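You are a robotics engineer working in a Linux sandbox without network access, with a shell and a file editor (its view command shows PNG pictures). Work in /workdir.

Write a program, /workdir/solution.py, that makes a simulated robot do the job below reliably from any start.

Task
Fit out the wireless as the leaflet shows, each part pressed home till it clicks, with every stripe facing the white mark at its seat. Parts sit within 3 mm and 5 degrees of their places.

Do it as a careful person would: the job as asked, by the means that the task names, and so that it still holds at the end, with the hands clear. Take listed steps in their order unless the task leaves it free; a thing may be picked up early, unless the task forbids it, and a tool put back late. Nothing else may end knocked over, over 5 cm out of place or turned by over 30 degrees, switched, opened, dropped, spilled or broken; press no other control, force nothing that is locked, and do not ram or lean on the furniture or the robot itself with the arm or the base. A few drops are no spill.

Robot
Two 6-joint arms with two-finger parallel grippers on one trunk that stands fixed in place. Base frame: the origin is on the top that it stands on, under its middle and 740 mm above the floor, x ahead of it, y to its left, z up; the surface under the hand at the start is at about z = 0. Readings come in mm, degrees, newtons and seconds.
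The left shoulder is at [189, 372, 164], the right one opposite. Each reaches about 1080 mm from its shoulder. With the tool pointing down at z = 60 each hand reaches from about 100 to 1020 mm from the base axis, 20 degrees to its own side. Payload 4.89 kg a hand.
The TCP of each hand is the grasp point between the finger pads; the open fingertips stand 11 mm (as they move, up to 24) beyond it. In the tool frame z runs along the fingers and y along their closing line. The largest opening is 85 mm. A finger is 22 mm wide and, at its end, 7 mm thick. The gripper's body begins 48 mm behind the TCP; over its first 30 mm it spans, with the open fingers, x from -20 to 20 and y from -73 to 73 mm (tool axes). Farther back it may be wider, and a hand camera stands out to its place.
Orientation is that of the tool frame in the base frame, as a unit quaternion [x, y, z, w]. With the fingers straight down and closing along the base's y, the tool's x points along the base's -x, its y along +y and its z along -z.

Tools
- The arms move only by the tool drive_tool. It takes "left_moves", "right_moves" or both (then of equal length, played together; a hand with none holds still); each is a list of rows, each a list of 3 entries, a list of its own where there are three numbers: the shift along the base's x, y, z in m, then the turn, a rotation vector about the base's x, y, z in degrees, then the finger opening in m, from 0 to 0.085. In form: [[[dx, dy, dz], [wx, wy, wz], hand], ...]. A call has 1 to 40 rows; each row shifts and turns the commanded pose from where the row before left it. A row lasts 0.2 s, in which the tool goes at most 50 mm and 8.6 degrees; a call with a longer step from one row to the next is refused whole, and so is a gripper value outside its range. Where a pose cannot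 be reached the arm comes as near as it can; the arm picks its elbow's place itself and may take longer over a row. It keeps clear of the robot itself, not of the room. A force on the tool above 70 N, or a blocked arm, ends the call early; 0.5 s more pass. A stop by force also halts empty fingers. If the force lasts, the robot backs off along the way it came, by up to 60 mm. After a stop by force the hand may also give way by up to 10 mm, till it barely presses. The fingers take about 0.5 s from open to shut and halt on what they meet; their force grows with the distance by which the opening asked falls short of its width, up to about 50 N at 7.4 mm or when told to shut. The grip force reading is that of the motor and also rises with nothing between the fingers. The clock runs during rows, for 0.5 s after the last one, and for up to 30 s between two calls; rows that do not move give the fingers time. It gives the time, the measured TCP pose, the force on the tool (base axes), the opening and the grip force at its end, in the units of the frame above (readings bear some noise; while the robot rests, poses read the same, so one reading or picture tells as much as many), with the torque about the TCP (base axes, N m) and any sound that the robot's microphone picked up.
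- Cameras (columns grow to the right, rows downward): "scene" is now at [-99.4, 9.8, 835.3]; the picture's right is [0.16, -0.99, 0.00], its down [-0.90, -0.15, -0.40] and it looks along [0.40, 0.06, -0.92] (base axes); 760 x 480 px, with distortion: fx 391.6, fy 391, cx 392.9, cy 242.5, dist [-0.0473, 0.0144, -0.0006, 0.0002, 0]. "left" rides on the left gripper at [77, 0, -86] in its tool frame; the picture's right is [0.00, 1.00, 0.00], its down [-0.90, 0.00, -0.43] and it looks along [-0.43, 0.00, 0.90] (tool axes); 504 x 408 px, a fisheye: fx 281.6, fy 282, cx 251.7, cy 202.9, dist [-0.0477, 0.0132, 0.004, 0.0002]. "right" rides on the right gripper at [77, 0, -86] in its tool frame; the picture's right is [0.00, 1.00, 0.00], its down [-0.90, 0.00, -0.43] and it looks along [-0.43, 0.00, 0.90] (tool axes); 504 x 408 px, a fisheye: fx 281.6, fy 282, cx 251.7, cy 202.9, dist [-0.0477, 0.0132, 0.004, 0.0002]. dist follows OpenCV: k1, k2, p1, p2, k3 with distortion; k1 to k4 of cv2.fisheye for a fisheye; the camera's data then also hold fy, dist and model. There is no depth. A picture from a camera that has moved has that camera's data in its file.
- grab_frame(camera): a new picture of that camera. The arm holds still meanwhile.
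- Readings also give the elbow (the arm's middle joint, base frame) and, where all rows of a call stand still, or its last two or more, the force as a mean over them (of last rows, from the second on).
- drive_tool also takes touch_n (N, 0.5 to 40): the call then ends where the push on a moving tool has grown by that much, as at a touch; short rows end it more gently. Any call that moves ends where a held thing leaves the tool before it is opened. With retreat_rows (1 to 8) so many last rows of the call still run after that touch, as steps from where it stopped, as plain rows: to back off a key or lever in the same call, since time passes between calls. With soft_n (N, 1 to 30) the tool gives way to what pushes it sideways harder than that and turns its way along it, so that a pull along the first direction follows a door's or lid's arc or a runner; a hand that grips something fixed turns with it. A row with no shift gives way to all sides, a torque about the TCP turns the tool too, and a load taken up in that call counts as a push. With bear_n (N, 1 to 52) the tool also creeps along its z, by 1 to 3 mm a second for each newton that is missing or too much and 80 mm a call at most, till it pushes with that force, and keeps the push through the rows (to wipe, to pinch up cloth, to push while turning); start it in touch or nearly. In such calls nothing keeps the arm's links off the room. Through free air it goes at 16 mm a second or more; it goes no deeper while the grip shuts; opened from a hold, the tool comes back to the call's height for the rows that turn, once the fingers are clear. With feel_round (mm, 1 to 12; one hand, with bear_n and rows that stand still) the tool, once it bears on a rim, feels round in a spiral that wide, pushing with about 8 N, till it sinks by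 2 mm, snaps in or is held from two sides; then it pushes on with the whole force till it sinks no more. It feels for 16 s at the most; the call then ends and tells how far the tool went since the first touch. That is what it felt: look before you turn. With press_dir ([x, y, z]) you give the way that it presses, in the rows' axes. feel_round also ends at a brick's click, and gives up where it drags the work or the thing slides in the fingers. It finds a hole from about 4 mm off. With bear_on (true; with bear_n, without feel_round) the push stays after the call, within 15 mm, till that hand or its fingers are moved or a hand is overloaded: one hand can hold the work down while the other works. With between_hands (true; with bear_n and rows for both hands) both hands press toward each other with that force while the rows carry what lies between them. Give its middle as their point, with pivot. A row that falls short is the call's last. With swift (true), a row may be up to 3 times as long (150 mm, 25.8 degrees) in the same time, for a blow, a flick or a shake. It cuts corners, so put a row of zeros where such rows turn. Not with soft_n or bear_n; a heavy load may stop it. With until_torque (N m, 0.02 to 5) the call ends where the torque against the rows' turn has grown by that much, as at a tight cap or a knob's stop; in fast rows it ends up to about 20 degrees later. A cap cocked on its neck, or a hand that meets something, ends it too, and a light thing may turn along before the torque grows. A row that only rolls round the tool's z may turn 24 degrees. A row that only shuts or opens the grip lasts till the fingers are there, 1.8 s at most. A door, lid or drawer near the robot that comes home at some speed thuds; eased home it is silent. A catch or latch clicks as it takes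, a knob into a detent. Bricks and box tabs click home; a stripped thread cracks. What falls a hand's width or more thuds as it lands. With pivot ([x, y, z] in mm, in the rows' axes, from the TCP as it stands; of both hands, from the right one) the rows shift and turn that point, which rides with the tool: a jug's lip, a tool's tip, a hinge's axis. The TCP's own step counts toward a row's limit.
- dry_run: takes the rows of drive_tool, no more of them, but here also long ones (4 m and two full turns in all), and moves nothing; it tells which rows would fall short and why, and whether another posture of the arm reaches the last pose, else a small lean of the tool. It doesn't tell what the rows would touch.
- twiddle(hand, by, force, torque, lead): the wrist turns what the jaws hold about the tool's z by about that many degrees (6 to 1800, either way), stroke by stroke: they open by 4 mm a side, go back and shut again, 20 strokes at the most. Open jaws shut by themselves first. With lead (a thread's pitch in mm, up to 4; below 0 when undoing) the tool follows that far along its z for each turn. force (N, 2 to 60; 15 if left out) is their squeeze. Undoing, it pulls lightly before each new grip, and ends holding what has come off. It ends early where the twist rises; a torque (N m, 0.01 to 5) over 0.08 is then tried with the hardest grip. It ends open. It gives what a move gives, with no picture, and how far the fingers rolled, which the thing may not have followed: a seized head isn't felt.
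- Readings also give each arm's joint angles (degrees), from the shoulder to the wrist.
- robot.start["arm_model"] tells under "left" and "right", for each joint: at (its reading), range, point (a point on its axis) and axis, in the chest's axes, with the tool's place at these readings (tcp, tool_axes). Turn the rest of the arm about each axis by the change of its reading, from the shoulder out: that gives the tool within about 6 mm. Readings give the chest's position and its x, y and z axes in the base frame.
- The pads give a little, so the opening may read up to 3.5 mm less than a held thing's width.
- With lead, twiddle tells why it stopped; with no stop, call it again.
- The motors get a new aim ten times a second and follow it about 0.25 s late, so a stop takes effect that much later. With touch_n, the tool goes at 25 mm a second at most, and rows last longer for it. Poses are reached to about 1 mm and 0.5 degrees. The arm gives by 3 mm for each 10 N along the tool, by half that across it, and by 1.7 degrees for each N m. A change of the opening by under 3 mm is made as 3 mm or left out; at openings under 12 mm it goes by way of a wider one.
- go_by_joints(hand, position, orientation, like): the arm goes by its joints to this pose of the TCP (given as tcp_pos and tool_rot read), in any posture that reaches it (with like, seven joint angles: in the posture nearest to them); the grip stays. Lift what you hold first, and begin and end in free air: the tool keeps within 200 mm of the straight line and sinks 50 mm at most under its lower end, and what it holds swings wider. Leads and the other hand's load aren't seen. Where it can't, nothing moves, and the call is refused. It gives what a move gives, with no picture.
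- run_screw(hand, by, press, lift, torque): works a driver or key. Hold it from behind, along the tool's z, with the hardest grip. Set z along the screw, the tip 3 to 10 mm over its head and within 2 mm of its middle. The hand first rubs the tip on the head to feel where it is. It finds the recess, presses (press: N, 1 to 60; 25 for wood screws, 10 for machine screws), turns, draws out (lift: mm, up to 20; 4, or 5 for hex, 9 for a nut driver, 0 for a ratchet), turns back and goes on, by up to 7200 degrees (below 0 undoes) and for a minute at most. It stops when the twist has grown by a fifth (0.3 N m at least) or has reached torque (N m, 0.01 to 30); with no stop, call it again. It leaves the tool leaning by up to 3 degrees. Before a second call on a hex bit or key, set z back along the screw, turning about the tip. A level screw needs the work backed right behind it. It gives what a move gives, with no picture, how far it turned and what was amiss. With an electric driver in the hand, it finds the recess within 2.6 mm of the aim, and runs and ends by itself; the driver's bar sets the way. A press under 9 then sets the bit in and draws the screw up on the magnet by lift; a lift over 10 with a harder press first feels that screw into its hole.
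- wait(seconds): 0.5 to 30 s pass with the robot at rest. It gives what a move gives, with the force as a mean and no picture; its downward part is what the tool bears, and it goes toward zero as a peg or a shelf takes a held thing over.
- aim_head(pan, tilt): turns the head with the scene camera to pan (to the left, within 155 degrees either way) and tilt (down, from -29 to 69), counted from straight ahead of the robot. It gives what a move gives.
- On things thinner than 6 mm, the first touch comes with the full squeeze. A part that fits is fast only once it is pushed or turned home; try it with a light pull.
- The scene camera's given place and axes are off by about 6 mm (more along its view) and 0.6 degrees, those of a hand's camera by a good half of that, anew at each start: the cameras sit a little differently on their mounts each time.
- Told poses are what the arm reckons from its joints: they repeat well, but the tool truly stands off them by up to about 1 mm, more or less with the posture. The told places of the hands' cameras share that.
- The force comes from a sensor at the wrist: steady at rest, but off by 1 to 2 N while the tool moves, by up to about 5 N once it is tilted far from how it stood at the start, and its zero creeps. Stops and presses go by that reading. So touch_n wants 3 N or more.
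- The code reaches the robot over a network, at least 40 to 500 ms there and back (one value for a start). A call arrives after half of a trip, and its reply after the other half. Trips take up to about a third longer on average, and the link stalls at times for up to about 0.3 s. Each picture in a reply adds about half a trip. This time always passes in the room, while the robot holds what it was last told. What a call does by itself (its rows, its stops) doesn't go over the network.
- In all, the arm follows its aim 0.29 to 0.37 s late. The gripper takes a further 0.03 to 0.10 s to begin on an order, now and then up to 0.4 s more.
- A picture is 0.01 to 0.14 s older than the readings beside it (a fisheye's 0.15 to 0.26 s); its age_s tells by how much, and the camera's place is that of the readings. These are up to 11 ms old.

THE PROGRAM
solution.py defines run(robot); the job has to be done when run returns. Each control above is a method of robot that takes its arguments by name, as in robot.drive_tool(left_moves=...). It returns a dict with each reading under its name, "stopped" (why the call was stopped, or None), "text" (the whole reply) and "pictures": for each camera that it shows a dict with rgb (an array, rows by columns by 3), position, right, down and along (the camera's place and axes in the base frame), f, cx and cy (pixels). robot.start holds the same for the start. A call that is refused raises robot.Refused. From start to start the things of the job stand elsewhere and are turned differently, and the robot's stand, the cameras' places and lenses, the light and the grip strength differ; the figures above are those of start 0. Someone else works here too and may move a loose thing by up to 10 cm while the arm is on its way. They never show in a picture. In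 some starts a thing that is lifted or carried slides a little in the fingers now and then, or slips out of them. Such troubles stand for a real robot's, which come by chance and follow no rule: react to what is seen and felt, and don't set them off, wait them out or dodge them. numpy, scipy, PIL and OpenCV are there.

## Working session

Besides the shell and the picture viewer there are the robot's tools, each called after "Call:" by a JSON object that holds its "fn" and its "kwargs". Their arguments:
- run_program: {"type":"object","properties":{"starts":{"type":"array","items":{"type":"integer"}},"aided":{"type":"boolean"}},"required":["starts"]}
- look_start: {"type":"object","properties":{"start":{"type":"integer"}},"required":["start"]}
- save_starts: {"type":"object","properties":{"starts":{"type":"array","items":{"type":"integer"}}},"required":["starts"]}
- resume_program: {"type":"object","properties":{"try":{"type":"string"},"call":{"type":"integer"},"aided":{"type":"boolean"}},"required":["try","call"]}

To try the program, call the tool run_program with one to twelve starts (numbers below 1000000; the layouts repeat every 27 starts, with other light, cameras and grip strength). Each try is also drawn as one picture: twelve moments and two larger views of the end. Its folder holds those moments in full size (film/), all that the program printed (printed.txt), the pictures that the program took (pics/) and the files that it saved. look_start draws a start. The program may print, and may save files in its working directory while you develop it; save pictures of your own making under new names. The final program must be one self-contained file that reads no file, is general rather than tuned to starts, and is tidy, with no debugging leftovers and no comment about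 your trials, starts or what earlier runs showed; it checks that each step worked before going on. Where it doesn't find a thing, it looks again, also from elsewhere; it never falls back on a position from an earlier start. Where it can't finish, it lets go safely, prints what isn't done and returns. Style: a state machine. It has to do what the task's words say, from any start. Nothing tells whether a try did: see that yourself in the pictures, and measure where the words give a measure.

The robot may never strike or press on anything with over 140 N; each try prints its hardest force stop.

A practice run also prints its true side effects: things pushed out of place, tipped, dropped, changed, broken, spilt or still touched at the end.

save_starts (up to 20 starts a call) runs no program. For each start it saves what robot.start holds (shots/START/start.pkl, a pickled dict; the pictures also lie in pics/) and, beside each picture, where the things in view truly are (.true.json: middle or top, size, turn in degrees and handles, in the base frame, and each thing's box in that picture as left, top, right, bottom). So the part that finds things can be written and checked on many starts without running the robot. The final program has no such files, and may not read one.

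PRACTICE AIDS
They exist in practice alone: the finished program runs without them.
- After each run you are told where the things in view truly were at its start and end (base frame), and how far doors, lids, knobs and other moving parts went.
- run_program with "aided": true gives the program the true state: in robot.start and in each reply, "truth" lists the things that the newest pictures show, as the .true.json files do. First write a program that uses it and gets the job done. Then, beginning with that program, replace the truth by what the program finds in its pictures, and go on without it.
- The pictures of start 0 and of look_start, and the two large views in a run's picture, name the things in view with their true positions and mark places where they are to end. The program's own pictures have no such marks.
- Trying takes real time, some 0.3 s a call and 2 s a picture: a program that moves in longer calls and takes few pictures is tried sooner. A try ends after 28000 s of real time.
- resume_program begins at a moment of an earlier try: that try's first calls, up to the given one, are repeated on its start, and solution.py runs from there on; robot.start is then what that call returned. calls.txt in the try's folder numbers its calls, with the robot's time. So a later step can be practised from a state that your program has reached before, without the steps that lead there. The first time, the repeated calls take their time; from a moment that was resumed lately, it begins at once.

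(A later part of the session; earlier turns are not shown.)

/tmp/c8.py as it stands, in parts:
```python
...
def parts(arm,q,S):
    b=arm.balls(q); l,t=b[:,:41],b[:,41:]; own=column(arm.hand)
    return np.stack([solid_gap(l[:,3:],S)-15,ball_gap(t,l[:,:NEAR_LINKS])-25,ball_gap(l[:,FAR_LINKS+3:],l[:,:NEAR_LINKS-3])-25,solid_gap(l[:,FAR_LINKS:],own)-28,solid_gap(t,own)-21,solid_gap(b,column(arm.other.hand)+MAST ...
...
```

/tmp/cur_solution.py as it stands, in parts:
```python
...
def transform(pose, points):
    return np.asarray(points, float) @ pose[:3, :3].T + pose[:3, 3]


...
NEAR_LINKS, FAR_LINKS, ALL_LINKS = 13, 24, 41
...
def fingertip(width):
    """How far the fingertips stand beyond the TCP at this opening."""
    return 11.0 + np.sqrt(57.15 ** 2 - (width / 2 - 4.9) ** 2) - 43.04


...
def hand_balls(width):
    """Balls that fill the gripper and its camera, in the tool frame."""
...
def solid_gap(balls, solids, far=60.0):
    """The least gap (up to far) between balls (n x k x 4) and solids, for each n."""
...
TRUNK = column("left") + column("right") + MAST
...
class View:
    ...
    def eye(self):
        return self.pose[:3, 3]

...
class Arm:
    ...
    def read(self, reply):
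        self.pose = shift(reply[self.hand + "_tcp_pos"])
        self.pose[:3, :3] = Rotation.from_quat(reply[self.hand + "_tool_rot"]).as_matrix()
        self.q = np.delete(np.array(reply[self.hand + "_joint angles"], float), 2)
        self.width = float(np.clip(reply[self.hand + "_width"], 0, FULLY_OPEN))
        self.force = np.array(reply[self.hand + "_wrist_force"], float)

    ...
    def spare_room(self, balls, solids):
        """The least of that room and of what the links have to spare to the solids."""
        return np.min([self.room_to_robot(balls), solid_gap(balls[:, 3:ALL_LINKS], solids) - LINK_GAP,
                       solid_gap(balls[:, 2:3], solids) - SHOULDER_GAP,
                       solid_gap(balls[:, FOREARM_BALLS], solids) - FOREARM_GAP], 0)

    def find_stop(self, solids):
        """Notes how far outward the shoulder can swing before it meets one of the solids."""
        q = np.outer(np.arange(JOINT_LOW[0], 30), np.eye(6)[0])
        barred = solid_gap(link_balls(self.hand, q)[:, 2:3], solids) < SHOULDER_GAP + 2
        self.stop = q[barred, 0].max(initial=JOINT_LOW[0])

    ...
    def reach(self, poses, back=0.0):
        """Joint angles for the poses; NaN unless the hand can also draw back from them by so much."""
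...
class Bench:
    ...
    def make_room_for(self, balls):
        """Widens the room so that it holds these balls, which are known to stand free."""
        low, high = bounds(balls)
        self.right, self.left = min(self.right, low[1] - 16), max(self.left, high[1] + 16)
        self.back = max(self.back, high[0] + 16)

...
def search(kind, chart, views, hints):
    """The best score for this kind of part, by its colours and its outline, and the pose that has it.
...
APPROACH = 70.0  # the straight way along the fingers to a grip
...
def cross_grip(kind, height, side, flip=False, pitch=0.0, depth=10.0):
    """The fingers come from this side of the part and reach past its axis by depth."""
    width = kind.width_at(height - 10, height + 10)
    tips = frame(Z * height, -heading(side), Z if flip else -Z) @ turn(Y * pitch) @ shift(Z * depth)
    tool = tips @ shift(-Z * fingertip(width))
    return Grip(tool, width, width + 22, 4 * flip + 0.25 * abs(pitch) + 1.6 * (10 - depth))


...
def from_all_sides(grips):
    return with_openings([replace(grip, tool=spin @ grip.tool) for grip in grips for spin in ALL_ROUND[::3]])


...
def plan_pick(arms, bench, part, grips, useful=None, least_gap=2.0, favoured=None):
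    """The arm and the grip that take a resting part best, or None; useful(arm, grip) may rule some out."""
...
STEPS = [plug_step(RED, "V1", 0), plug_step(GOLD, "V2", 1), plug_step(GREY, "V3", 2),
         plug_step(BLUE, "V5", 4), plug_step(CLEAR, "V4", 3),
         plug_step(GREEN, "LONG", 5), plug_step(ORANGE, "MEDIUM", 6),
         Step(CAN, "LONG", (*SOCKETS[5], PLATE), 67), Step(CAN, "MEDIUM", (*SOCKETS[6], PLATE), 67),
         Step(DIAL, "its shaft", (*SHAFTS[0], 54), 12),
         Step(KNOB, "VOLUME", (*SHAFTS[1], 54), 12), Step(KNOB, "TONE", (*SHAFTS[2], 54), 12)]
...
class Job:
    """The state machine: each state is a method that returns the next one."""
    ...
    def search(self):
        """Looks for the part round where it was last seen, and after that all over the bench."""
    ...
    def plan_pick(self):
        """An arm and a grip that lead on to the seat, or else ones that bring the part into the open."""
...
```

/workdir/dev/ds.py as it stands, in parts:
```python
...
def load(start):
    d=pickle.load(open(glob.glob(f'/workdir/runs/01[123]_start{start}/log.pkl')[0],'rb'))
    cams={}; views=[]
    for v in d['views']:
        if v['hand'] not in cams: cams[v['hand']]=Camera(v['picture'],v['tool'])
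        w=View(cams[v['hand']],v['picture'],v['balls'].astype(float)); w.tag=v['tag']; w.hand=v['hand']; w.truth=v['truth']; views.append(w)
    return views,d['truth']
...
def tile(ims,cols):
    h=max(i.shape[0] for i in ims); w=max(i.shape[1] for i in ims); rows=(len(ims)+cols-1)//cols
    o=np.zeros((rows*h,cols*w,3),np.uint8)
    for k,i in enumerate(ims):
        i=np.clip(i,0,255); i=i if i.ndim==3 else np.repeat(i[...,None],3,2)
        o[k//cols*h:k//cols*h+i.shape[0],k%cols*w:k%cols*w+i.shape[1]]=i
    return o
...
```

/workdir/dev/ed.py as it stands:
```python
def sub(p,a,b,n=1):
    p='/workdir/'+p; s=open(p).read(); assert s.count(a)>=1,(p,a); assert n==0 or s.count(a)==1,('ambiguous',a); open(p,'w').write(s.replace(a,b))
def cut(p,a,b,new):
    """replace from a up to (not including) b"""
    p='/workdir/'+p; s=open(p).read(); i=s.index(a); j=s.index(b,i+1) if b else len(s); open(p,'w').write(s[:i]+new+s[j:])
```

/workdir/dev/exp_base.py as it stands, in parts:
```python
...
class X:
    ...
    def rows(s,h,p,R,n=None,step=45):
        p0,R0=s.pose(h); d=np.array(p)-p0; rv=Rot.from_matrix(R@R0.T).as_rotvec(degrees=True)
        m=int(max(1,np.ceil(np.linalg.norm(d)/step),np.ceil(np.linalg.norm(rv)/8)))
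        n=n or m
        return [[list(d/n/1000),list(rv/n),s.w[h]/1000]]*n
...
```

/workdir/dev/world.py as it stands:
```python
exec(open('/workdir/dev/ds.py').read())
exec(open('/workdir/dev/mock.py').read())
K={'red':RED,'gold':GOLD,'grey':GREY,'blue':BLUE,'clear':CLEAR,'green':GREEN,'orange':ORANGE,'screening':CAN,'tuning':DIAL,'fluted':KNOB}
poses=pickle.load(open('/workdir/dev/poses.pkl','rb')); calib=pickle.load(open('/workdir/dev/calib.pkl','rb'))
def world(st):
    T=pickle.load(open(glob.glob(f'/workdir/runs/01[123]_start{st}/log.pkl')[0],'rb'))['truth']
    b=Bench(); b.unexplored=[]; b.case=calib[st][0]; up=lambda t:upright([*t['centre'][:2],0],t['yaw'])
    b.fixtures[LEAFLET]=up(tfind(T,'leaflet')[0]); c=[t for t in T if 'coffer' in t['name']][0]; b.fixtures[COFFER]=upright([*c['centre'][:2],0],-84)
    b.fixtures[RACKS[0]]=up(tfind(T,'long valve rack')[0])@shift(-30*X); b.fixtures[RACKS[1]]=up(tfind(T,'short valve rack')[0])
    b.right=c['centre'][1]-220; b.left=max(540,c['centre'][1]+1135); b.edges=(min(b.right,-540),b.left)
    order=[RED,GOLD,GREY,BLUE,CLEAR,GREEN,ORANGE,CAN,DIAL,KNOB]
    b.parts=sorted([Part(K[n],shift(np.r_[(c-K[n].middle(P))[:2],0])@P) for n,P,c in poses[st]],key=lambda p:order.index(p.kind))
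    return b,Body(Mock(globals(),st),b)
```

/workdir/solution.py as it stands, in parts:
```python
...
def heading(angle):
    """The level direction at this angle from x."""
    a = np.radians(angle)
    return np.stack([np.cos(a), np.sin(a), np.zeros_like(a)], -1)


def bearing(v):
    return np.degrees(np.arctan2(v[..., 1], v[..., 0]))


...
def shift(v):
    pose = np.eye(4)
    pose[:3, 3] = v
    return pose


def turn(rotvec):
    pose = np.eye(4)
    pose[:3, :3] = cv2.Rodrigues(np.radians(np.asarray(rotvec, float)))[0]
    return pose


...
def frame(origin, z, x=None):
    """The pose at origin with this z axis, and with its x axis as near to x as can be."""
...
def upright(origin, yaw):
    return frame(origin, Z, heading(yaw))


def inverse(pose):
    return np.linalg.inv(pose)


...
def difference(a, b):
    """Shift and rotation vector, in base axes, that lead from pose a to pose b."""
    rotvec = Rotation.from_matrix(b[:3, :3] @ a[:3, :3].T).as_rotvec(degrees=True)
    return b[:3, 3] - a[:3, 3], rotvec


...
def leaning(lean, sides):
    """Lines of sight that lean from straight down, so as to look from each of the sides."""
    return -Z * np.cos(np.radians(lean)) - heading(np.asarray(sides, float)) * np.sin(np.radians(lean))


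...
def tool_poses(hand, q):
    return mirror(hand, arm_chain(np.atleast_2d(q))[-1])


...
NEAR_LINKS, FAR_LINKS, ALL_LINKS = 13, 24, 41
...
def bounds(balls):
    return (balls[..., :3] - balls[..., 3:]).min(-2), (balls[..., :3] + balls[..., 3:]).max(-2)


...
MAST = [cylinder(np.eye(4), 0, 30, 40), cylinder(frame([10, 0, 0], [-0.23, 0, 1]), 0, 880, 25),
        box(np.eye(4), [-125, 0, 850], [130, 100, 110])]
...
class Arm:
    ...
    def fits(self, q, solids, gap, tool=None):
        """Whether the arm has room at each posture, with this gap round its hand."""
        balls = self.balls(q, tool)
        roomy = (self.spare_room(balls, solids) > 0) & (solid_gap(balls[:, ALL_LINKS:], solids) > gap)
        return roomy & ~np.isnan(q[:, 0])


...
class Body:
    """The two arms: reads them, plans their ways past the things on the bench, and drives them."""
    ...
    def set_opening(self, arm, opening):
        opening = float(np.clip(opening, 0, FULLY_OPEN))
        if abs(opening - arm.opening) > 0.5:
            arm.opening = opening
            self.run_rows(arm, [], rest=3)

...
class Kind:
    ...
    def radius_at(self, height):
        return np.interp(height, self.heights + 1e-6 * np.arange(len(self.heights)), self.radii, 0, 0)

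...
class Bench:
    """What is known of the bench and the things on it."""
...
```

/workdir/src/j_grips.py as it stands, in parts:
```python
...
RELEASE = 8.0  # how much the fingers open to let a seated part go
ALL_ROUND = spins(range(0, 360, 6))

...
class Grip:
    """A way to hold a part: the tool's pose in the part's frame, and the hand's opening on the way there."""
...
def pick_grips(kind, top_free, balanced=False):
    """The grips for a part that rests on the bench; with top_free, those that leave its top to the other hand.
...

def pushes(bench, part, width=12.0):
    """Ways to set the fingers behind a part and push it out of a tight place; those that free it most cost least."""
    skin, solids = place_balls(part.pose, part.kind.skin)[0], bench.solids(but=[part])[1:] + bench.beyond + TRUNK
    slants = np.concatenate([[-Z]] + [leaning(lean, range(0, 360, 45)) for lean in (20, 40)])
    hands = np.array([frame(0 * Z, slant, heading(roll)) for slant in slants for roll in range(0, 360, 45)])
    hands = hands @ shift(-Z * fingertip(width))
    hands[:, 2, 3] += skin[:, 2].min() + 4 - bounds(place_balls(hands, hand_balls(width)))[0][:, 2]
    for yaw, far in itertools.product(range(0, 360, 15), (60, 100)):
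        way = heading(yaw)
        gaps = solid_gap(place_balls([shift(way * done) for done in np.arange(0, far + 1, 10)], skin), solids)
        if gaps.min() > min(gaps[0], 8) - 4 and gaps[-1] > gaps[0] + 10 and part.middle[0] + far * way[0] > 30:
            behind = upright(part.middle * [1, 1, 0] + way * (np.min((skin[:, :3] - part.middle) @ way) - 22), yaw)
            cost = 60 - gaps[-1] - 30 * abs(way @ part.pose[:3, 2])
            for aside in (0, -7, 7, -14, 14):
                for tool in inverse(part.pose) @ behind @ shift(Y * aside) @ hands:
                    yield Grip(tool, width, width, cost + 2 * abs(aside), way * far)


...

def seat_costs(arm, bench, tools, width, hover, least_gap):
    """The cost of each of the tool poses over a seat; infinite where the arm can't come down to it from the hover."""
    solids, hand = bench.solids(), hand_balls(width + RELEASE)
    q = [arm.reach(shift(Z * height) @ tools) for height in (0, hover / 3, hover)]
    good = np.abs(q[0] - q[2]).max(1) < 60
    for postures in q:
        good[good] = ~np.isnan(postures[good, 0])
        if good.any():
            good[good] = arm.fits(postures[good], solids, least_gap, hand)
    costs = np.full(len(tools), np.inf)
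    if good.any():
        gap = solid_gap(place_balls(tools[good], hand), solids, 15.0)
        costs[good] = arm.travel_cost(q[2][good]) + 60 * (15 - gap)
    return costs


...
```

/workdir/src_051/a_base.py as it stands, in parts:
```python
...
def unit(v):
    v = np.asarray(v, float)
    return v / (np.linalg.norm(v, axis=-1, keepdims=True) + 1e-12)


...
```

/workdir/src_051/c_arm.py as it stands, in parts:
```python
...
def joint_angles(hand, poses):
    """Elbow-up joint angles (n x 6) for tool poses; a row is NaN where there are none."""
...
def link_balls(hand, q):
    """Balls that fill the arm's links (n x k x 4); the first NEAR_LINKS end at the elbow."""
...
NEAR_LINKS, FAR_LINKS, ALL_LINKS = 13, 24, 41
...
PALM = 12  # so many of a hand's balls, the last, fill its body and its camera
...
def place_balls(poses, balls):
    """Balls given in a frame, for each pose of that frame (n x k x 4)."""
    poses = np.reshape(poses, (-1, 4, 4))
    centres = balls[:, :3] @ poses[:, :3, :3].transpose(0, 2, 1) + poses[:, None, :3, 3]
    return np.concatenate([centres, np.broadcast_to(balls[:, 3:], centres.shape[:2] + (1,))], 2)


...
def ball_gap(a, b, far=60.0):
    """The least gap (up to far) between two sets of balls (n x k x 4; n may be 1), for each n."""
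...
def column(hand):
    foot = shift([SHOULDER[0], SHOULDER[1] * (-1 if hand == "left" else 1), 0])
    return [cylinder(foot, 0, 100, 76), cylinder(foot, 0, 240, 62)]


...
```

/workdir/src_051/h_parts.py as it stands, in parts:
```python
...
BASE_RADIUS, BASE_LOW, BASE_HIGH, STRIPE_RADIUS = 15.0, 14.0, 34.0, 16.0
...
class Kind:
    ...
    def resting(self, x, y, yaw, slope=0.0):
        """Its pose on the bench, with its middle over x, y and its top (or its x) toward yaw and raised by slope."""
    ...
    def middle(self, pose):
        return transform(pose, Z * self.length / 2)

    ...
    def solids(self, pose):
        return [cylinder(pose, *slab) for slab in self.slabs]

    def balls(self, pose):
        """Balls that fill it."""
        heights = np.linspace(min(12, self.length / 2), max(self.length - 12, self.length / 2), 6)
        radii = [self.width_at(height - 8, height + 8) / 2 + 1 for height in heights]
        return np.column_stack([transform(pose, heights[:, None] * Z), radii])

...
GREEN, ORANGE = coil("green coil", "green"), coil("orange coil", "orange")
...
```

```bash
cd /workdir && sed -n 148,158p src/h_parts.py; cat > /tmp/p3.py <<'E'
import sys
sys.argv=sys.argv[:1]
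exec(open('/workdir/dev/world.py').read())
bad=[x for s in (1,2) for x in pickle.load(open(f'/tmp/bad{s}.pkl','rb'))]+[(5,6,ORANGE.resting(127,-503,20)),(5,6,ORANGE.resting(123,-505,26)),(5,6,ORANGE.resting(123,-505,206))]
def end_grips(kind,insets):
    ends=[(BASE_LOW if kind.plugs else 0,1),(min(kind.crown,kind.hold) if kind.plugs else kind.length,-1)]
    for (end,inward),inset,flip,pitch,depth in itertools.product(ends,insets,(False,True),range(-75,76,15),(8,3)):
        g=cross_grip(kind,end+inward*inset,0,flip,pitch,depth); g.cost-=inset; g.info=(end,inset); yield g
for st,k,pose in bad:
    b,body=world(st); job=Job(body.robot); job.bench,job.body=b,body
    for a in body.arms: b.make_room_for(a.balls()[0])
    for a in body.arms: a.find_stop([s for step in STEPS for s in step.kind.solids(b.case@step.seat)])
    for i in range(k): b.parts[i].pose,b.parts[i].seat=None,STEPS[i].seat
    part=b.parts[k]; part.mouth_known=True; part.pose=pose; job.step,job.part=STEPS[k],part
    print(st,part.kind.name,part.middle.round(),end=' ')
    for insets in ((8,),(3,),(-2,)):
        t=time.process_time(); plan=plan_pick(body.arms,b,part,from_all_sides(end_grips(part.kind,insets)),least_gap=1.0)
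        if plan: g=plan[1]; print(insets,plan[0].hand,transform(g.tool,Z*fingertip(g.width)).round(),(pose@g.tool)[:3,2].round(2),round(g.width),round(g.opening),round(time.process_time()-t,1)); break
    else: print('none')
E
OMP_NUM_THREADS=1 OPENBLAS_NUM_THREADS=1 timeout 550 python3 /tmp/p3.py; cat dev/an_dry2.py | head -40
```

```text
def valve(name, colour, bulb, cap, hold, lean):
    top = bulb[-1][0]
    return Kind(name, colour, BASE + bulb + [(top, 3.3), (top + 7, 3.3)] * cap, BASE_RIMS, hold, lean)


def coil(name, colour):
    return Kind(name, colour, BASE + [(34, 14.2), (62, 14.2), (66, 13.5)], BASE_RIMS + [(66, 13.5, 1)], 67, -3)


10 gold valve [168. 380.  15.] (8,) left [-2.  1. 79.] [-0.14  0.56 -0.81] 29 35 2.6
25 can [ 125. -317.   22.] (8,) right [-2.  2.  8.] [-0.37 -0.45 -0.81] 44 66 1.0
21 grey valve [146. 357.  17.] (-2,) left [-2. -2. 85.] [-0.29  0.52 -0.81] 35 41 1.7
1 red valve [125. 336.  15.] none
19 orange coil [ 126. -329.   16.] (8,) left [-4.  2. 57.] [-0.08 -0.42 -0.9 ] 28 40 1.2
23 gold valve [167. 376.  15.] (3,) left [-2. -1. 84.] [-0.46 -0.35 -0.81] 29 35 1.4
15 grey valve [164. 366.  17.] (8,) left [-2. -2. 75.] [-0.45  0.38 -0.81] 37 43 1.3
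26 blue valve [ 149. -369.   17.] none
5 orange coil [ 127. -503.   16.] (3,) right [-1.  3. 60.] [-0.84 -0.3  -0.45] 28 40 1.2
5 orange coil [ 123. -505.   16.] none
5 orange coil [ 123. -505.   16.] none
import sys,pickle,re
exec(open('src/a_base.py').read()+open('src/c_arm.py').read())
d=pickle.load(open('runs/010_start8/dry.pkl','rb'))
hb=hand_balls(50)
OK=[];BAD=[];S=[]
for hand,p0,R,dd,text,j in d:
    P=np.tile(np.eye(4),(31,1,1)); P[:,:3,:3]=R; P[:,:3,3]=p0+np.arange(31)[:,None]/30*dd
    q=joint_angles(hand,P)
    m=re.search(r'row (\d+)',text); first=int(m.group(1))-1 if m else 31
    ok=~np.isnan(q[:,0]); qq=np.nan_to_num(q)
    L=link_balls(hand,qq); H=place_balls(P,hb); A=np.concatenate([L,H],1)
    g=np.stack([solid_gap(H,column(hand),200),solid_gap(L[:,FAR_LINKS:],column(hand),200),ball_gap(H,L[:,:NEAR_LINKS]),ball_gap(L[:,FAR_LINKS+3:],L[:,:NEAR_LINKS-3])],1)
    for i in range(max(0,first-2),min(first,31)):
        if ok[i]: OK.append(A[i]); S.append((0,*g[i]))
    if "robot's body" in text and first<31 and ok[first]:
        if g[first].min()>30: BAD.append(A[first])
        S.append((1,*g[first],solid_gap(A[first:first+1],MAST,200)[0]))
OK=np.array(OK);BAD=np.array(BAD); print(len(OK),len(BAD))
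print('fail w/o mast', sorted([tuple(np.round(s[1:5]).astype(int).tolist()) for s in S if s[0] and s[5]>20],key=min)[-14:])
print('ok', sorted([tuple(np.round(s[1:5]).astype(int).tolist()) for s in S if not s[0]],key=min)[:14])
res=[]
for x0 in range(-90,20,10):
  for x1 in range(-200,60,20):
    M=[cylinder(frame([x0,0,0],[x1-x0,0,800]),0,800,1)]
    a=solid_gap(OK,M,200); b=solid_gap(BAD,M,200)
    for r in range(10,90,3): res.append(((a<r).sum()+2*(b>r).sum(),x0,x1,r,(a<r).sum(),(b>r).sum(),b.max().round()))
for r in sorted(res)[:8]: print(r)
```

```bash
cd /workdir; cat > /tmp/p4.py <<'E'
import sys
sys.argv=sys.argv[:1]
exec(open('/workdir/dev/world.py').read())
bad=[(5,6,ORANGE.resting(123,-505,26)),(5,6,ORANGE.resting(123,-505,206))]+[pickle.load(open('/tmp/bad2.pkl','rb'))[i] for i in (1,5)]
rng=np.random.default_rng(0)
for st,k,pose in bad:
    b,body=world(st)
    for a in body.arms: b.make_room_for(a.balls()[0])
    for i in range(k): b.parts[i].pose,b.parts[i].seat=None,STEPS[i].seat
    part=b.parts[k]; part.pose=pose; kind=part.kind; S=b.solids(but=[part]); out=[]
    for end,inward in [(BASE_LOW,1),(0,1),(min(kind.crown,kind.hold),-1)]:
        P=[(end+inward*rng.uniform(-2,14),rng.uniform(-35,35),rng.random()<.5,rng.uniform(-80,80),rng.uniform(2,8)) for _ in range(4000)]
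        G=[cross_grip(kind,*p) for p in P]; T=pose@np.array([g.tool for g in G])
        for arm in body.arms:
            q=arm.reach(T,APPROACH)
            for i in np.flatnonzero(~np.isnan(q[:,0])):
                B=arm.balls(q[i:i+1],hand_balls(round(G[i].width+6)))
                tool=B[:,ALL_LINKS:]
                if solid_gap(tool,S)[0]<1 or solid_gap(tool,kind.solids(pose))[0]<-2: continue
                out.append((round(arm.spare_room(B,S)[0],1),round(solid_gap(tool,TRUNK)[0]),arm.hand,end,np.round(P[i]).tolist(),round(G[i].width)))
    print(st,kind.name,part.middle.round()); [print('  ',o) for o in sorted(out,reverse=True)[:5]]
E
OMP_NUM_THREADS=1 OPENBLAS_NUM_THREADS=1 timeout 550 python3 /tmp/p4.py | sed 's/np.float64//g'; timeout 100 python3 dev/an_dry2.py 2>&1 | head -3
```

```text
5 orange coil [ 123. -505.   16.]
   ((-3.0), 18, 'right', (66.0), [66.0, 16.0, 1.0, -34.0, 2.0], 28)
   ((-3.8), 17, 'right', (66.0), [67.0, 4.0, 0.0, 51.0, 3.0], 28)
   ((-4.0), 17, 'right', (66.0), [68.0, 5.0, 1.0, -40.0, 3.0], 28)
   ((-4.1), 17, 'right', (66.0), [66.0, 15.0, 1.0, -31.0, 3.0], 28)
   ((-4.1), 17, 'right', (66.0), [65.0, 13.0, 1.0, -42.0, 3.0], 28)
5 orange coil [ 123. -505.   16.]
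   ((3.3), 24, 'right', 0, [-2.0, -28.0, 1.0, 43.0, 2.0], 21)
   ((2.1), 23, 'right', 0, [2.0, -29.0, 1.0, 57.0, 2.0], 21)
   ((2.0), 23, 'right', 0, [-0.0, -24.0, 1.0, 60.0, 3.0], 21)
   ((1.3), 22, 'right', 0, [0.0, -24.0, 0.0, -55.0, 3.0], 21)
   ((1.3), 22, 'right', 0, [-1.0, -26.0, 1.0, 25.0, 2.0], 21)
1 red valve [125. 336.  15.]
   ((-5.4), 16, 'left', 14.0, [15.0, -32.0, 0.0, -11.0, 2.0], 30)
   ((-6.2), 16, 'right', 0, [4.0, -29.0, 0.0, 7.0, 4.0], 21)
   ((-6.4), 16, 'right', 14.0, [15.0, -32.0, 0.0, -11.0, 2.0], 30)
   ((-6.9), 14, 'left', 14.0, [16.0, -31.0, 1.0, 7.0, 3.0], 30)
   ((-7.2), 15, 'left', 14.0, [13.0, -30.0, 1.0, 5.0, 3.0], 30)
26 blue valve [ 149. -369.   17.]
   ((-8.0), 13, 'right', 84, [86.0, -26.0, 1.0, -25.0, 4.0], 36)
   ((-8.2), 13, 'right', 84, [85.0, -31.0, 1.0, -6.0, 2.0], 36)
   ((-8.6), 12, 'right', 84, [86.0, -13.0, 1.0, -46.0, 2.0], 36)
   ((-9.2), 13, 'left', 84, [85.0, -31.0, 1.0, -6.0, 2.0], 36)
   ((-9.2), 12, 'right', 84, [79.0, -35.0, 0.0, 10.0, 2.0], 36)
565 67
fail w/o mast [(69, 122, 17, 60), (75, 57, 18, 56), (59, 99, 19, 60), (71, 47, 19, 60), (20, 70, 19, 60), (74, 104, 20, 60), (67, 112, 22, 60), (59, 122, 22, 60), (74, 58, 22, 60), (78, 126, 23, 60), (60, 117, 24, 60), (79, 71, 24, 60), (67, 25, 51, 41), (73, 121, 25, 60)]
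ok [(0, 61, 33, 60), (28, 53, 6, 60), (23, 60, 7, 60), (14, 80, 7, 60), (7, 64, 30, 60), (8, 68, 43, 60), (9, 65, 31, 60), (39, 74, 12, 60), (27, 76, 12, 60), (28, 62, 13, 60), (25, 67, 14, 60), (15, 81, 14, 60), (103, 130, 15, 60), (16, 75, 41, 60)]
```

```bash
cd /workdir && cat > /tmp/p5.py <<'E'
import sys,pickle,re
exec(open('src/a_base.py').read()+open('src/c_arm.py').read())
d=pickle.load(open('runs/010_start8/dry.pkl','rb'))
hb=hand_balls(50); rows=[]
for hand,p0,R,dd,text,j in d:
    P=np.tile(np.eye(4),(31,1,1)); P[:,:3,:3]=R; P[:,:3,3]=p0+np.arange(31)[:,None]/30*dd
    q=joint_angles(hand,P); m=re.search(r'row (\d+)',text); first=int(m.group(1))-1 if m else 31
    ok=~np.isnan(q[:,0]); H=place_balls(P,hb); L=link_balls(hand,np.nan_to_num(q))
    tips=hb[:,2]>-25
    g=np.stack([solid_gap(H[:,tips],column(hand),200),solid_gap(H[:,:-PALM][:,~tips[:-PALM]],column(hand),200),solid_gap(H[:,-PALM:],column(hand),200),ball_gap(H,L[:,:NEAR_LINKS]),P[:,2,3]],1)
    i=min(first,31)-1
    if i>=0 and ok[i] and g[i,:3].min()<25: rows.append((g[i].round().tolist(), g[min(first,30)].round().tolist(), 'body' in text,first))
for r in sorted(rows): print(r)
print(d[0][4])
E
python3 /tmp/p5.py; cat dev/exp_dry3.py | head -50; grep -n "" runs/054_start275/calls.txt | sed -n 418,436p
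```

```text
([14.0, 41.0, 23.0, 7.0, 110.0], [5.0, 33.0, 16.0, -4.0, 102.0], True, 29)
([15.0, 41.0, 64.0, 14.0, 102.0], [11.0, 38.0, 61.0, 11.0, 92.0], True, 24)
([36.0, 23.0, 26.0, 7.0, 178.0], [29.0, 14.0, 26.0, 0.0, 172.0], True, 24)
([45.0, 23.0, 31.0, 31.0, 168.0], [39.0, 15.0, 22.0, 59.0, 160.0], True, 22)
([51.0, 60.0, 0.0, 33.0, 136.0], [43.0, 51.0, -7.0, 22.0, 129.0], True, 27)
([55.0, 67.0, 7.0, 30.0, 137.0], [46.0, 55.0, -1.0, 18.0, 129.0], True, 24)
([72.0, 75.0, 9.0, 31.0, 140.0], [62.0, 64.0, 0.0, 14.0, 130.0], True, 20)
left hand would fall short: row 28, 29, 30, 31 (row 28: the arm would meet the robot's body; short by 7.0 mm and 0.0 degrees; another posture of the arm reaches the last pose)

import pickle, re, time
def run(robot):
    bench = Bench(); body = Body(robot, bench); rng = np.random.default_rng(int(abs(robot.start['left_tcp_pos'][0]) * 10))
    out = []
    def sample(arm, n=400):
        P = np.array([frame([rng.uniform(100, 520), rng.uniform(-480, 480), rng.uniform(60, 400)], leaning(rng.uniform(0, 65), rng.uniform(0, 360)), heading(rng.uniform(0, 360))) for _ in range(n)])
        q = joint_angles(arm.hand, P); return q[~np.isnan(q[:, 0])]
    def own(arm, q): return arm.spare_room(arm.balls(q), [])
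    pool = {a.hand: sample(a, 6000) for a in body.arms}
    room = {a.hand: own(a, pool[a.hand]) for a in body.arms}
    park = np.array([-30, -10, 80, 70, 90, 0.])
    t0 = time.process_time()
    while len(out) < 450 and time.process_time() - t0 < 400:
        a = body.arms[rng.integers(2)]; b = a.other
        solo = rng.random() < 0.3
        good = lambda arm: pool[arm.hand][room[arm.hand] > 15]
        if solo:
            qa = park; c = pool[b.hand][(room[b.hand] < -15)]; qb = c[rng.integers(len(c))]
        else:
            qa = good(a)[rng.integers(len(good(a)))]; qb = good(b)[rng.integers(len(good(b)))]
            if ball_gap(a.balls(qa[None]), b.balls(qb[None]))[0] > 5: continue
        s = np.linspace(0, 1, 5)[1:, None]
        A1, B1 = a.q + s * (park - a.q), b.q + s * (park - b.q)
        A2 = park + np.linspace(0, 1, 6)[1:, None] * (qa - park)
        line = park + np.linspace(0, 1, 200)[:, None] * (qb - park)
        if solo: g = own(b, line) + 25
        else:
            if own(a, A2).min() < 12 or ball_gap(a.balls(A2), b.balls(park[None]), 100).min() < 70: continue
            g = ball_gap(b.balls(line), a.balls(qa[None]), 120.)
        lim = 59 if solo else 85
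        if g[0] < lim and not solo: continue
        last = np.argmax(g < 5) ; 
        if g.min() >= 5: continue
        cand = np.nonzero(g[:last] >= min(lim, g[0] - 1))[0]
        first = cand[-1]
        if g[:first + 1].min() < 30: continue
        if not solo and own(b, line[:last:3]).min() < 12: continue
        B2 = park + np.linspace(0, 1, 7)[1:, None] * (line[first] - park)
        B3 = line[first] + np.linspace(0, 1, 26)[1:, None] * (line[last] - line[first])
        QA = np.concatenate([A1, A2, np.tile(qa, (31, 1))]); QB = np.concatenate([B1, np.tile(park, (5, 1)), B2, B3])
        rows = {}
        for arm, Q in ((a, QA), (b, QB)):
            P = np.concatenate([[arm.pose], tool_poses(arm.hand, Q)])
            rows[arm.hand + '_moves'] = [[(m / 1000).tolist(), r.tolist(), 0.085] for m, r in (difference(p, n) for p, n in zip(P, P[1:]))]
        try: r = robot.dry_run(**rows)
        except robot.Refused as e:
            print('refused', str(e)[:100]) if len(out) < 3 else None; continue
        out.append((a.hand, QA, QB, r['text']))
        if len(out) < 3: print(r['text'][:400])
418:418 882.4 s grab_frame
419:419 884.8 s drive_tool
420:420 884.9 s grab_frame
421:421 886.4 s drive_tool
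422:422 888.1 s drive_tool
423:423 888.2 s grab_frame
424:424 901.0 s drive_tool
425:425 901.1 s grab_frame
426:426 901.3 s grab_frame
427:427 906.1 s drive_tool
428:428 906.2 s grab_frame
429:429 908.2 s drive_tool
430:430 908.3 s grab_frame
431:431 910.7 s drive_tool
432:432 910.8 s grab_frame
433:433 913.2 s drive_tool
434:434 913.3 s grab_frame
435:435 916.3 s drive_tool
436:436 916.4 s grab_frame
```

```bash
cd /workdir && cat src_051/*.py | grep -v '# DEV' > solution.py && cat >> solution.py <<'E'

import re, time, pickle
def run(robot):
    bench = Bench(); body = Body(robot, bench); rng = np.random.default_rng(1); out = []
    t0 = time.process_time(); hb = hand_balls(40); tips = hb[:, 2] > -25
    while len(out) < 150 and time.process_time() - t0 < 100:
        arm = body.arms[rng.integers(2)]; col = body.arms[rng.integers(2)] if rng.random() < .4 else arm
        foot = np.array([60, 420 * col.side, 0.]); a = rng.uniform(-100, 100); o = heading(a)
        P = frame(foot + o * 170 + Z * 12, leaning(rng.uniform(10, 55), a + rng.uniform(-60, 60)), heading(rng.uniform(0, 360))) @ shift(-Z * fingertip(40))
        g0 = solid_gap(place_balls(P, hb[tips]), column(col.hand), 200)[0]
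        line = np.array([shift(-o * (g0 - g)) @ P for g in np.arange(39, -7, -3.)])
        q = joint_angles(arm.hand, line)
        if np.isnan(q).any(): continue
        B = arm.balls(q, hb); L, H = B[:, :ALL_LINKS], B[:, ALL_LINKS:]
        rest = np.min([ball_gap(H, L[:, :NEAR_LINKS]) - 25, ball_gap(L[:, FAR_LINKS + 3:], L[:, :NEAR_LINKS - 3]) - 25, solid_gap(L[:, FAR_LINKS:], TRUNK) - 28, solid_gap(H[:, -PALM:], TRUNK) - 21, solid_gap(B, MAST) - 22], 0)
        if rest.min() < 0: continue
        other = arm.other
        park = np.array([-60 if col is other else 0, -10, 70, 60, 90, 0.])
        if ball_gap(B, other.balls(park[None])).min() < 40: continue
        up = joint_angles(arm.hand, shift(Z * 150 + o * 60) @ line[0])[0]
        if np.isnan(up[0]): continue
        s = np.linspace(0, 1, 5)[1:, None]
        QA = np.concatenate([np.tile(arm.q, (4, 1)), arm.q + np.linspace(0, 1, 17)[1:, None] * (up - arm.q), up + s * (q[0] - up), q])
        QB = np.concatenate([other.q + s * (park - other.q), np.tile(park, (36, 1))])
        rows = {}
        for each, Q in ((arm, QA), (other, QB)):
            T = np.concatenate([[each.pose], tool_poses(each.hand, Q)])
            rows[each.hand + '_moves'] = [[(m / 1000).tolist(), r.tolist(), 0.04] for m, r in (difference(p, n) for p, n in zip(T, T[1:]))]
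        try: r = robot.dry_run(**rows)
        except robot.Refused as e:
            out.append(None); continue
        m = re.search(r'row (\d+)', r['text']); first = int(m.group(1)) - 1 - 24 if m else 16
        gaps = np.stack([solid_gap(H[:, tips], column(col.hand)), solid_gap(H[:, ~tips], column(col.hand))], 1).round()
        out.append((col is arm, first, gaps, r['text'][:200]))
    pickle.dump(out, open('probe.pkl', 'wb')); print(len(out))
E
```

```text
(no output)
```

Call:
{"fn": "run_program", "kwargs": {"starts": [275], "aided": true}}

```text
start 275: the program ran to its end; ended at 18 s after 150 calls; force stops 0; side effects: none; picture: runs/055_start275/film.png
truly, at the start (base frame, mm): wireless case middle [253.0, 50.0, 33.0], turned 15.0 degrees; red valve middle [335.0, 261.0, 15.0], turned 72.0 degrees; gold valve middle [281.0, 183.0, 15.0], turned -77.0 degrees; grey valve middle [329.0, 468.0, 18.0], turned -47.0 degrees; clear valve middle [441.0, -178.0, 19.0], turned 9.0 degrees; blue valve middle [367.0, -142.0, 17.0], turned -4.0 degrees; green coil middle [431.0, 354.0, 16.0], turned 21.0 degrees; screening can middle [142.0, 531.0, 22.0], turned 52.0 degrees; orange coil middle [198.0, -411.0, 15.0], turned 96.0 degrees; screening can middle [301.0, -194.0, 22.0], turned 89.0 degrees; fluted knob middle [93.0, 255.0, 9.0], turned -173.0 degrees; fluted knob middle [456.0, -381.0, 9.0], turned -22.0 degrees; tuning dial middle [363.0, -307.0, 11.0], turned -105.0 degrees; coffer lid middle [595.0, -425.0, 59.0], turned to -0.0 degrees (shut 0.0, open 100.0); spares coffer middle [596.0, -425.0, 28.0], turned -84.0 degrees; wireless leaflet middle [582.0, 9.0, 133.0], turned -90.0 degrees
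truly, at the end (base frame, mm): wireless case middle [253.0, 50.0, 33.0], turned 15.0 degrees; red valve middle [335.0, 261.0, 15.0], turned 72.0 degrees; gold valve middle [281.0, 183.0, 15.0], turned -77.0 degrees; grey valve middle [329.0, 468.0, 18.0], turned -47.0 degrees; clear valve middle [441.0, -178.0, 19.0], turned 9.0 degrees; blue valve middle [367.0, -142.0, 17.0], turned -4.0 degrees; green coil middle [431.0, 354.0, 16.0], turned 21.0 degrees; screening can middle [142.0, 531.0, 22.0], turned 52.0 degrees; orange coil middle [198.0, -411.0, 15.0], turned 96.0 degrees; screening can middle [301.0, -194.0, 22.0], turned 89.0 degrees; fluted knob middle [93.0, 255.0, 9.0], turned -173.0 degrees; fluted knob middle [456.0, -381.0, 9.0], turned -22.0 degrees; tuning dial middle [363.0, -307.0, 11.0], turned -105.0 degrees; coffer lid middle [595.0, -425.0, 59.0], turned to -0.0 degrees (shut 0.0, open 100.0); spares coffer middle [596.0, -425.0, 28.0], turned -84.0 degrees; wireless leaflet middle [582.0, 9.0, 133.0], turned -90.0 degrees
truly, parts that move: coffer lid turns from 0 (shut) to 100 (open) degrees: -0 at the start, -0 to -0 on the way, -0 at the end
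150
```

```bash
cd /workdir && cp final_051.py solution.py && python3 - <<'E'
import pickle,glob,collections
out=[o for o in pickle.load(open(sorted(glob.glob('runs/*/probe.pkl'))[-1],'rb')) if o]
print(len(out))
for own in (True,False):
    R=[o for o in out if o[0]==own]
    print(own,'early',sum(o[1]<=0 for o in R),'never',sum(o[1]>=16 for o in R))
    print('  first short at (tips, rest):',sorted((tuple(int(v) for v in o[2][o[1]]) for o in R if 0<o[1]<16),reverse=True))
print([o[3] for o in out if 0<o[1]<16][:3])
E
```

```text
150
True early 5 never 1
  first short at (tips, rest): [(37, 41), (36, 41), (34, 42), (34, 42), (34, 42), (34, 40), (34, 40), (34, 40), (34, 39), (34, 39), (34, 39), (34, 38), (34, 37), (33, 43), (33, 43), (33, 42), (33, 41), (33, 40), (33, 40), (31, 46), (31, 43), (31, 43), (31, 41), (31, 41), (31, 40), (31, 39), (31, 37), (31, 33), (30, 44), (30, 43), (30, 42), (30, 41), (30, 40), (28, 46), (28, 46), (28, 45), (28, 45), (28, 44), (28, 44), (28, 38), (28, 37), (28, 35), (28, 34), (27, 46), (27, 46), (27, 46), (27, 46), (27, 45), (27, 45), (27, 44), (27, 44), (27, 43), (27, 43), (27, 43), (27, 43), (27, 41), (27, 40), (27, 40), (27, 40), (27, 40), (27, 35), (27, 31), (25, 47), (25, 44), (25, 44), (25, 43), (25, 43), (25, 41), (25, 39), (25, 39), (25, 38), (25, 34), (25, 34), (25, 33), (25, 33), (25, 30), (25, 29), (24, 46), (24, 43), (24, 41), (24, 40), (24, 38), (24, 36), (24, 35), (24, 34), (24, 32), (22, 46), (22, 44), (22, 44), (22, 42), (22, 42), (22, 42), (22, 42), (22, 42), (22, 39), (22, 36), (22, 36), (22, 35), (22, 35), (22, 34), (22, 33), (22, 32), (21, 41), (21, 41), (21, 39), (21, 35), (21, 34), (19, 45), (19, 43), (19, 41), (19, 41), (19, 41), (19, 41), (19, 37), (19, 36), (18, 34), (16, 47), (16, 40), (16, 34), (16, 28), (15,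 37), (15, 32), (15, 28), (14, 43), (13, 45), (13, 36), (13, 35), (13, 33), (13, 32), (13, 31), (13, 28), (13, 24), (12, 32), (10, 40), (10, 39), (8, 29), (7, 34), (4, 33), (4, 25), (2, 30), (0, 36), (-1, 30), (-1, 30), (-3, 32)]
False early 0 never 0
  first short at (tips, rest): []
["left hand would fall short: row 30, 31, 32, 33, 34, 35, 36, 37, 38, 39, 40 (row 30: the arm would meet the robot's body; short by 3.0 mm and 0.0 degrees; no clear posture reaches the last pose from he", "left hand would fall short: row 32, 33, 34, 35, 36, 37, 38, 39, 40 (row 32: the arm would meet the robot's body; short by 6.0 mm and 0.0 degrees; no clear posture reaches the last pose from here)", "right hand would fall short: row 32, 33, 34, 35, 36, 37, 38, 39, 40 (row 32: the arm would meet the robot's body; short by 6.0 mm and 0.0 degrees; no clear posture reaches the last pose from here)"]
```

```bash
cd /workdir && cp runs/055_start275/solution.py solution.py && python3 - <<'E'
s=open('solution.py').read()
s=s.replace("    t0 = time.process_time(); hb","    [body.set_opening(a, 40) for a in body.arms]\n    t0 = time.process_time(); hb").replace("r['text'][:200]))","r['text'][:200], line, col.hand))")
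open('solution.py','w').write(s)
E
```

```text
(no output)
```

Call:
{"fn": "run_program", "kwargs": {"starts": [275], "aided": true}}

```text
start 275: the program ran to its end; ended at 21 s after 152 calls; force stops 0; side effects: none; picture: runs/056_start275/film.png
truly, at the start (base frame, mm): wireless case middle [253.0, 50.0, 33.0], turned 15.0 degrees; red valve middle [335.0, 261.0, 15.0], turned 72.0 degrees; gold valve middle [281.0, 183.0, 15.0], turned -77.0 degrees; grey valve middle [329.0, 468.0, 18.0], turned -47.0 degrees; clear valve middle [441.0, -178.0, 19.0], turned 9.0 degrees; blue valve middle [367.0, -142.0, 17.0], turned -4.0 degrees; green coil middle [431.0, 354.0, 16.0], turned 21.0 degrees; screening can middle [142.0, 531.0, 22.0], turned 52.0 degrees; orange coil middle [198.0, -411.0, 15.0], turned 96.0 degrees; screening can middle [301.0, -194.0, 22.0], turned 89.0 degrees; fluted knob middle [93.0, 255.0, 9.0], turned -173.0 degrees; fluted knob middle [456.0, -381.0, 9.0], turned -22.0 degrees; tuning dial middle [363.0, -307.0, 11.0], turned -105.0 degrees; coffer lid middle [595.0, -425.0, 59.0], turned to -0.0 degrees (shut 0.0, open 100.0); spares coffer middle [596.0, -425.0, 28.0], turned -84.0 degrees; wireless leaflet middle [582.0, 9.0, 133.0], turned -90.0 degrees
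truly, at the end (base frame, mm): wireless case middle [253.0, 50.0, 33.0], turned 15.0 degrees; red valve middle [335.0, 261.0, 15.0], turned 72.0 degrees; gold valve middle [281.0, 183.0, 15.0], turned -77.0 degrees; grey valve middle [329.0, 468.0, 18.0], turned -47.0 degrees; clear valve middle [441.0, -178.0, 19.0], turned 9.0 degrees; blue valve middle [367.0, -142.0, 17.0], turned -4.0 degrees; green coil middle [431.0, 354.0, 16.0], turned 21.0 degrees; screening can middle [142.0, 531.0, 22.0], turned 52.0 degrees; orange coil middle [198.0, -411.0, 15.0], turned 96.0 degrees; screening can middle [301.0, -194.0, 22.0], turned 89.0 degrees; fluted knob middle [93.0, 255.0, 9.0], turned -173.0 degrees; fluted knob middle [456.0, -381.0, 9.0], turned -22.0 degrees; tuning dial middle [363.0, -307.0, 11.0], turned -105.0 degrees; coffer lid middle [595.0, -425.0, 59.0], turned to -0.0 degrees (shut 0.0, open 100.0); spares coffer middle [596.0, -425.0, 28.0], turned -84.0 degrees; wireless leaflet middle [582.0, 9.0, 133.0], turned -90.0 degrees
truly, parts that move: coffer lid turns from 0 (shut) to 100 (open) degrees: -0 at the start, -0 to -0 on the way, -0 at the end
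150
```

```bash
cd /workdir && cp final_051.py solution.py && python3 - <<'E'
import pickle,glob,collections
exec(open('src/a_base.py').read()+open('src/c_arm.py').read())
out=[o for o in pickle.load(open(sorted(glob.glob('runs/*/probe.pkl'))[-1],'rb')) if o]
print(len(out),'early',sum(o[1]<=0 for o in out),'never',sum(o[1]>=16 for o in out))
R=[]
for own,f,g,t,line,hand in out:
    if 0<f<16:
        P=line[f]; foot=np.array([60,420*(1 if hand=='left' else -1),0]); tip=transform(P,Z*fingertip(40)); o=unit((tip-foot)*[1,1,0])
        R.append([g[f,0],solid_gap(place_balls(P,hand_balls(85)),column(hand))[0],abs(P[:3,1]@o),np.linalg.norm((tip-foot)[:2])-76])
R=np.array(R); print('gap40 pct',np.percentile(R[:,0],[0,10,25,50,75,90,100]).round(),'gap85',np.percentile(R[:,1],[0,10,25,50,75,90,100]).round())
for lo in np.arange(0,1,.2):
    k=(R[:,2]>=lo)&(R[:,2]<lo+.2); print(round(lo,1),k.sum(),np.percentile(R[k,0],[0,50,100]).round(),np.percentile(R[k,1],[0,50,100]).round(),np.percentile(R[k,3],[0,50,100]).round())
E
```

```text
150 early 5 never 0
gap40 pct [ 2. 11. 15. 19. 24. 25. 25.] gap85 [ 1.  7. 11. 16. 20. 23. 30.]
0.0 6 [10. 15. 21.] [21. 26. 29.] [17. 21. 30.]
0.2 13 [ 2. 13. 25.] [11. 22. 30.] [11. 25. 39.]
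0.4 50 [ 4. 19. 25.] [ 7. 18. 26.] [18. 36. 42.]
0.6 65 [10. 21. 25.] [ 1. 14. 21.] [30. 40. 46.]
0.8 11 [12. 22. 25.] [ 1. 10. 14.] [34. 45. 49.]
```

```bash
cd /workdir && python3 - <<'E'
exec(open('dev/ed.py').read())
cut('src/j_grips.py','def pushes(','def seat_costs(','''def fingers_behind(part, way):
    """Tool poses that stand on the bench behind a part, to push it this way, and the cost of each."""
    skin = place_balls(part.pose, part.kind.skin)[0, :, :3]
    slants = np.concatenate([[-Z]] + [leaning(lean, range(0, 360, 45)) for lean in (20, 40)])
    tools = np.array([frame(0 * Z, slant, heading(roll)) for slant in slants for roll in range(0, 360, 45)])
    tools = tools @ shift(-Z * fingertip(NUDGING))
    tools[:, 2, 3] += skin[:, 2].min() + 6 - bounds(place_balls(tools, hand_balls(NUDGING)))[0][:, 2]
    behind = upright(part.middle * [1, 1, 0] + way * (np.min((skin - part.middle) @ way) - 22), bearing(way))
    return [(tool, 2 * abs(aside)) for aside in (0, -7, 7, -14, 14) for tool in behind @ shift(Y * aside) @ tools]


def fingers_astride(part):
    """Tool poses that rest astride a lying part, to draw it lengthwise, and the cost of each."""
    kind = part.kind
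    heights = np.linspace(24 if kind.plugs else 10, min(kind.crown, kind.hold) - 10, 4)
    for height, x, pitch in itertools.product(heights, (Z, -Z), range(-60, 61, 15)):
        rise = np.sqrt(kind.radius_at(height) ** 2 - NUDGING ** 2 / 4) + 11 * np.sin(np.radians(abs(pitch)))
        tips = part.pose @ frame(Z * height + X * rise, -X, x) @ turn(Y * pitch)
        yield tips @ shift(-Z * fingertip(NUDGING)), 0.2 * abs(pitch)


def nudges(bench, part):
    """Ways to slide a part out of a tight place; those that free it most, and lengthwise, cost least."""
    skin, solids = place_balls(part.pose, part.kind.skin)[0], bench.solids(but=[part])[1:] + bench.beyond + TRUNK
    for angle, far in itertools.product(range(0, 360, 15), (60, 100)):
        way = heading(bearing(part.pose[:3, 2]) + angle)
        gaps = solid_gap(place_balls([shift(way * done) for done in np.arange(0, far + 1, 10)], skin), solids)
        if gaps.min() > min(gaps[0], 8) - 4 and gaps[-1] > gaps[0] and part.middle[0] + far * way[0] > 30:
            lengthwise = abs(way @ part.pose[:3, 2])
            tools = fingers_behind(part, way) * ("p" in MODE) + (list(fingers_astride(part)) if lengthwise > 0.95 and "d" in MODE else [])
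            for tool, cost in tools:
                yield Grip(inverse(part.pose) @ tool, NUDGING, NUDGING, cost - gaps[-1] - 30 * lengthwise, way * far)


def plan_nudge(arms, bench, part):
    """The arm and the nudge that bring a part out of a tight place best, or None."""
    solids, options = bench.solids(but=[part]), list(nudges(bench, part))

    def goes_through(arm, nudge):
        tools = np.array([shift(share * nudge.stroke) for share in np.linspace(0, 1, 9)]) @ part.pose @ nudge.tool
        q = arm.reach(np.concatenate([tools, tools[-1:] @ shift(-Z * APPROACH)]))
        return arm.fits(q, solids, 1.0, hand_balls(NUDGING)).all()

    return plan_pick(arms, bench, part, options, goes_through) if options else None


''')
sub('src/j_grips.py','ALL_ROUND = ','NUDGING = 14.0  # the opening with which the fingers slide a part along the bench\nALL_ROUND = ')
E
cat > dev/nearfoot.py <<'E'
"""nearfoot.py secs seed: parts moved to within 30 mm of the trunk; which ways of freeing them there are"""
import sys
_a=sys.argv[1:]; sys.argv=sys.argv[:1]
exec(open('/workdir/dev/world.py').read())
import collections
rng=np.random.default_rng(int(_a[1])); res=collections.Counter(); t0=time.time(); W={}
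def end_grips(kind):
    ends=[(BASE_LOW if kind.plugs else 0,1),(min(kind.crown,kind.hold) if kind.plugs else kind.length,-1)]
    for (end,inward),inset,flip,pitch,depth in itertools.product(ends,(8,3),(False,True),range(-60,61,15),(8,3)):
        yield cross_grip(kind,end+inward*inset,0,flip,pitch,depth)
todo=[(5,6,ORANGE.resting(123,-505,26))] if _a[1]=='1' else []; bad=[]
while time.time()-t0<float(_a[0]):
    st,k,pose=todo.pop() if todo else (int(rng.integers(27)),int(rng.integers(12)),None)
    if st not in W: W[st]=world(st)
    b,body=W[st]; job=Job(body.robot); job.bench,job.body=b,body; part=b.parts[k]; keep=[(p.pose,p.seat) for p in b.parts]
    if pose is None:
        m=part.middle+heading(rng.uniform(0,360))*rng.uniform(50,100); pose=part.kind.resting(m[0],m[1],rng.uniform(0,360))
        skin=place_balls(pose,part.kind.skin)
        if solid_gap(skin,TRUNK)[0]>32 or solid_gap(skin,b.solids(but=[part])[1:]+TRUNK)[0]<6 or m[0]<20: continue
    for a in body.arms: b.make_room_for(a.balls()[0])
    for a in body.arms: a.find_stop([s for step in STEPS for s in step.kind.solids(b.case@step.seat)])
    for i in range(k): b.parts[i].pose,b.parts[i].seat=None,STEPS[i].seat
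    part.mouth_known=True; part.pose=pose; job.step,job.part=STEPS[k],part
    try: job.plan_pick(); res['grip']+=1
    except Lost:
        r=''; bad.append((st,k,pose))
        for MODE in 'pd':
            part.pose=pose; plan=plan_nudge(body.arms,b,part)
            if plan:
                part.pose=shift(plan[1].stroke)@pose
                r+=MODE.upper() if plan_pick(body.arms,b,part,pick_grips(part.kind,False)) else MODE
        part.pose=pose
        if part.kind.lies and plan_pick(body.arms,b,part,from_all_sides(end_grips(part.kind))): r+='E'
        res[r]+=1; print(st,part.kind.name,part.middle[:2].round(),round(solid_gap(place_balls(pose,part.kind.skin),TRUNK)[0]),r,flush=True)
    for p,(a,s) in zip(b.parts,keep): p.pose,p.seat=a,s
print(dict(res)); pickle.dump(bad,open(f'/tmp/foot{_a[1]}.pkl','wb'))
E
export OMP_NUM_THREADS=1 OPENBLAS_NUM_THREADS=1; (python3 dev/nearfoot.py 220 1 > /tmp/m1.txt 2>&1 &) ; sleep 2; python3 dev/nearfoot.py 220 2 > /tmp/m2.txt 2>&1; sleep 20; cat /tmp/m1.txt /tmp/m2.txt
```

```text
5 orange coil [ 123. -505.] 13 pD
11 knob [ 141. -356.] 15 P
15 grey valve [ 72. 319.] 6 P
10 dial [ 154. -369.] 7 P
11 green coil [ 44. 319.] 11 P
23 gold valve [163. 470.] 22 p
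7 grey valve [100. 311.] 23 P
{'pD': 1, 'grip': 27, 'P': 5, 'p': 1}
17 knob [ 152. -461.] 12 P
5 knob [113. 338.] 9 P
3 can [107. 321.] 9 PDE
10 gold valve [133. 341.] 13 PDE
5 orange coil [ 155. -378.] 8 P
20 red valve [135. 356.] 7 P
6 knob [  99. -328.] 11 P
{'grip': 28, 'P': 5, 'PDE': 2}
```

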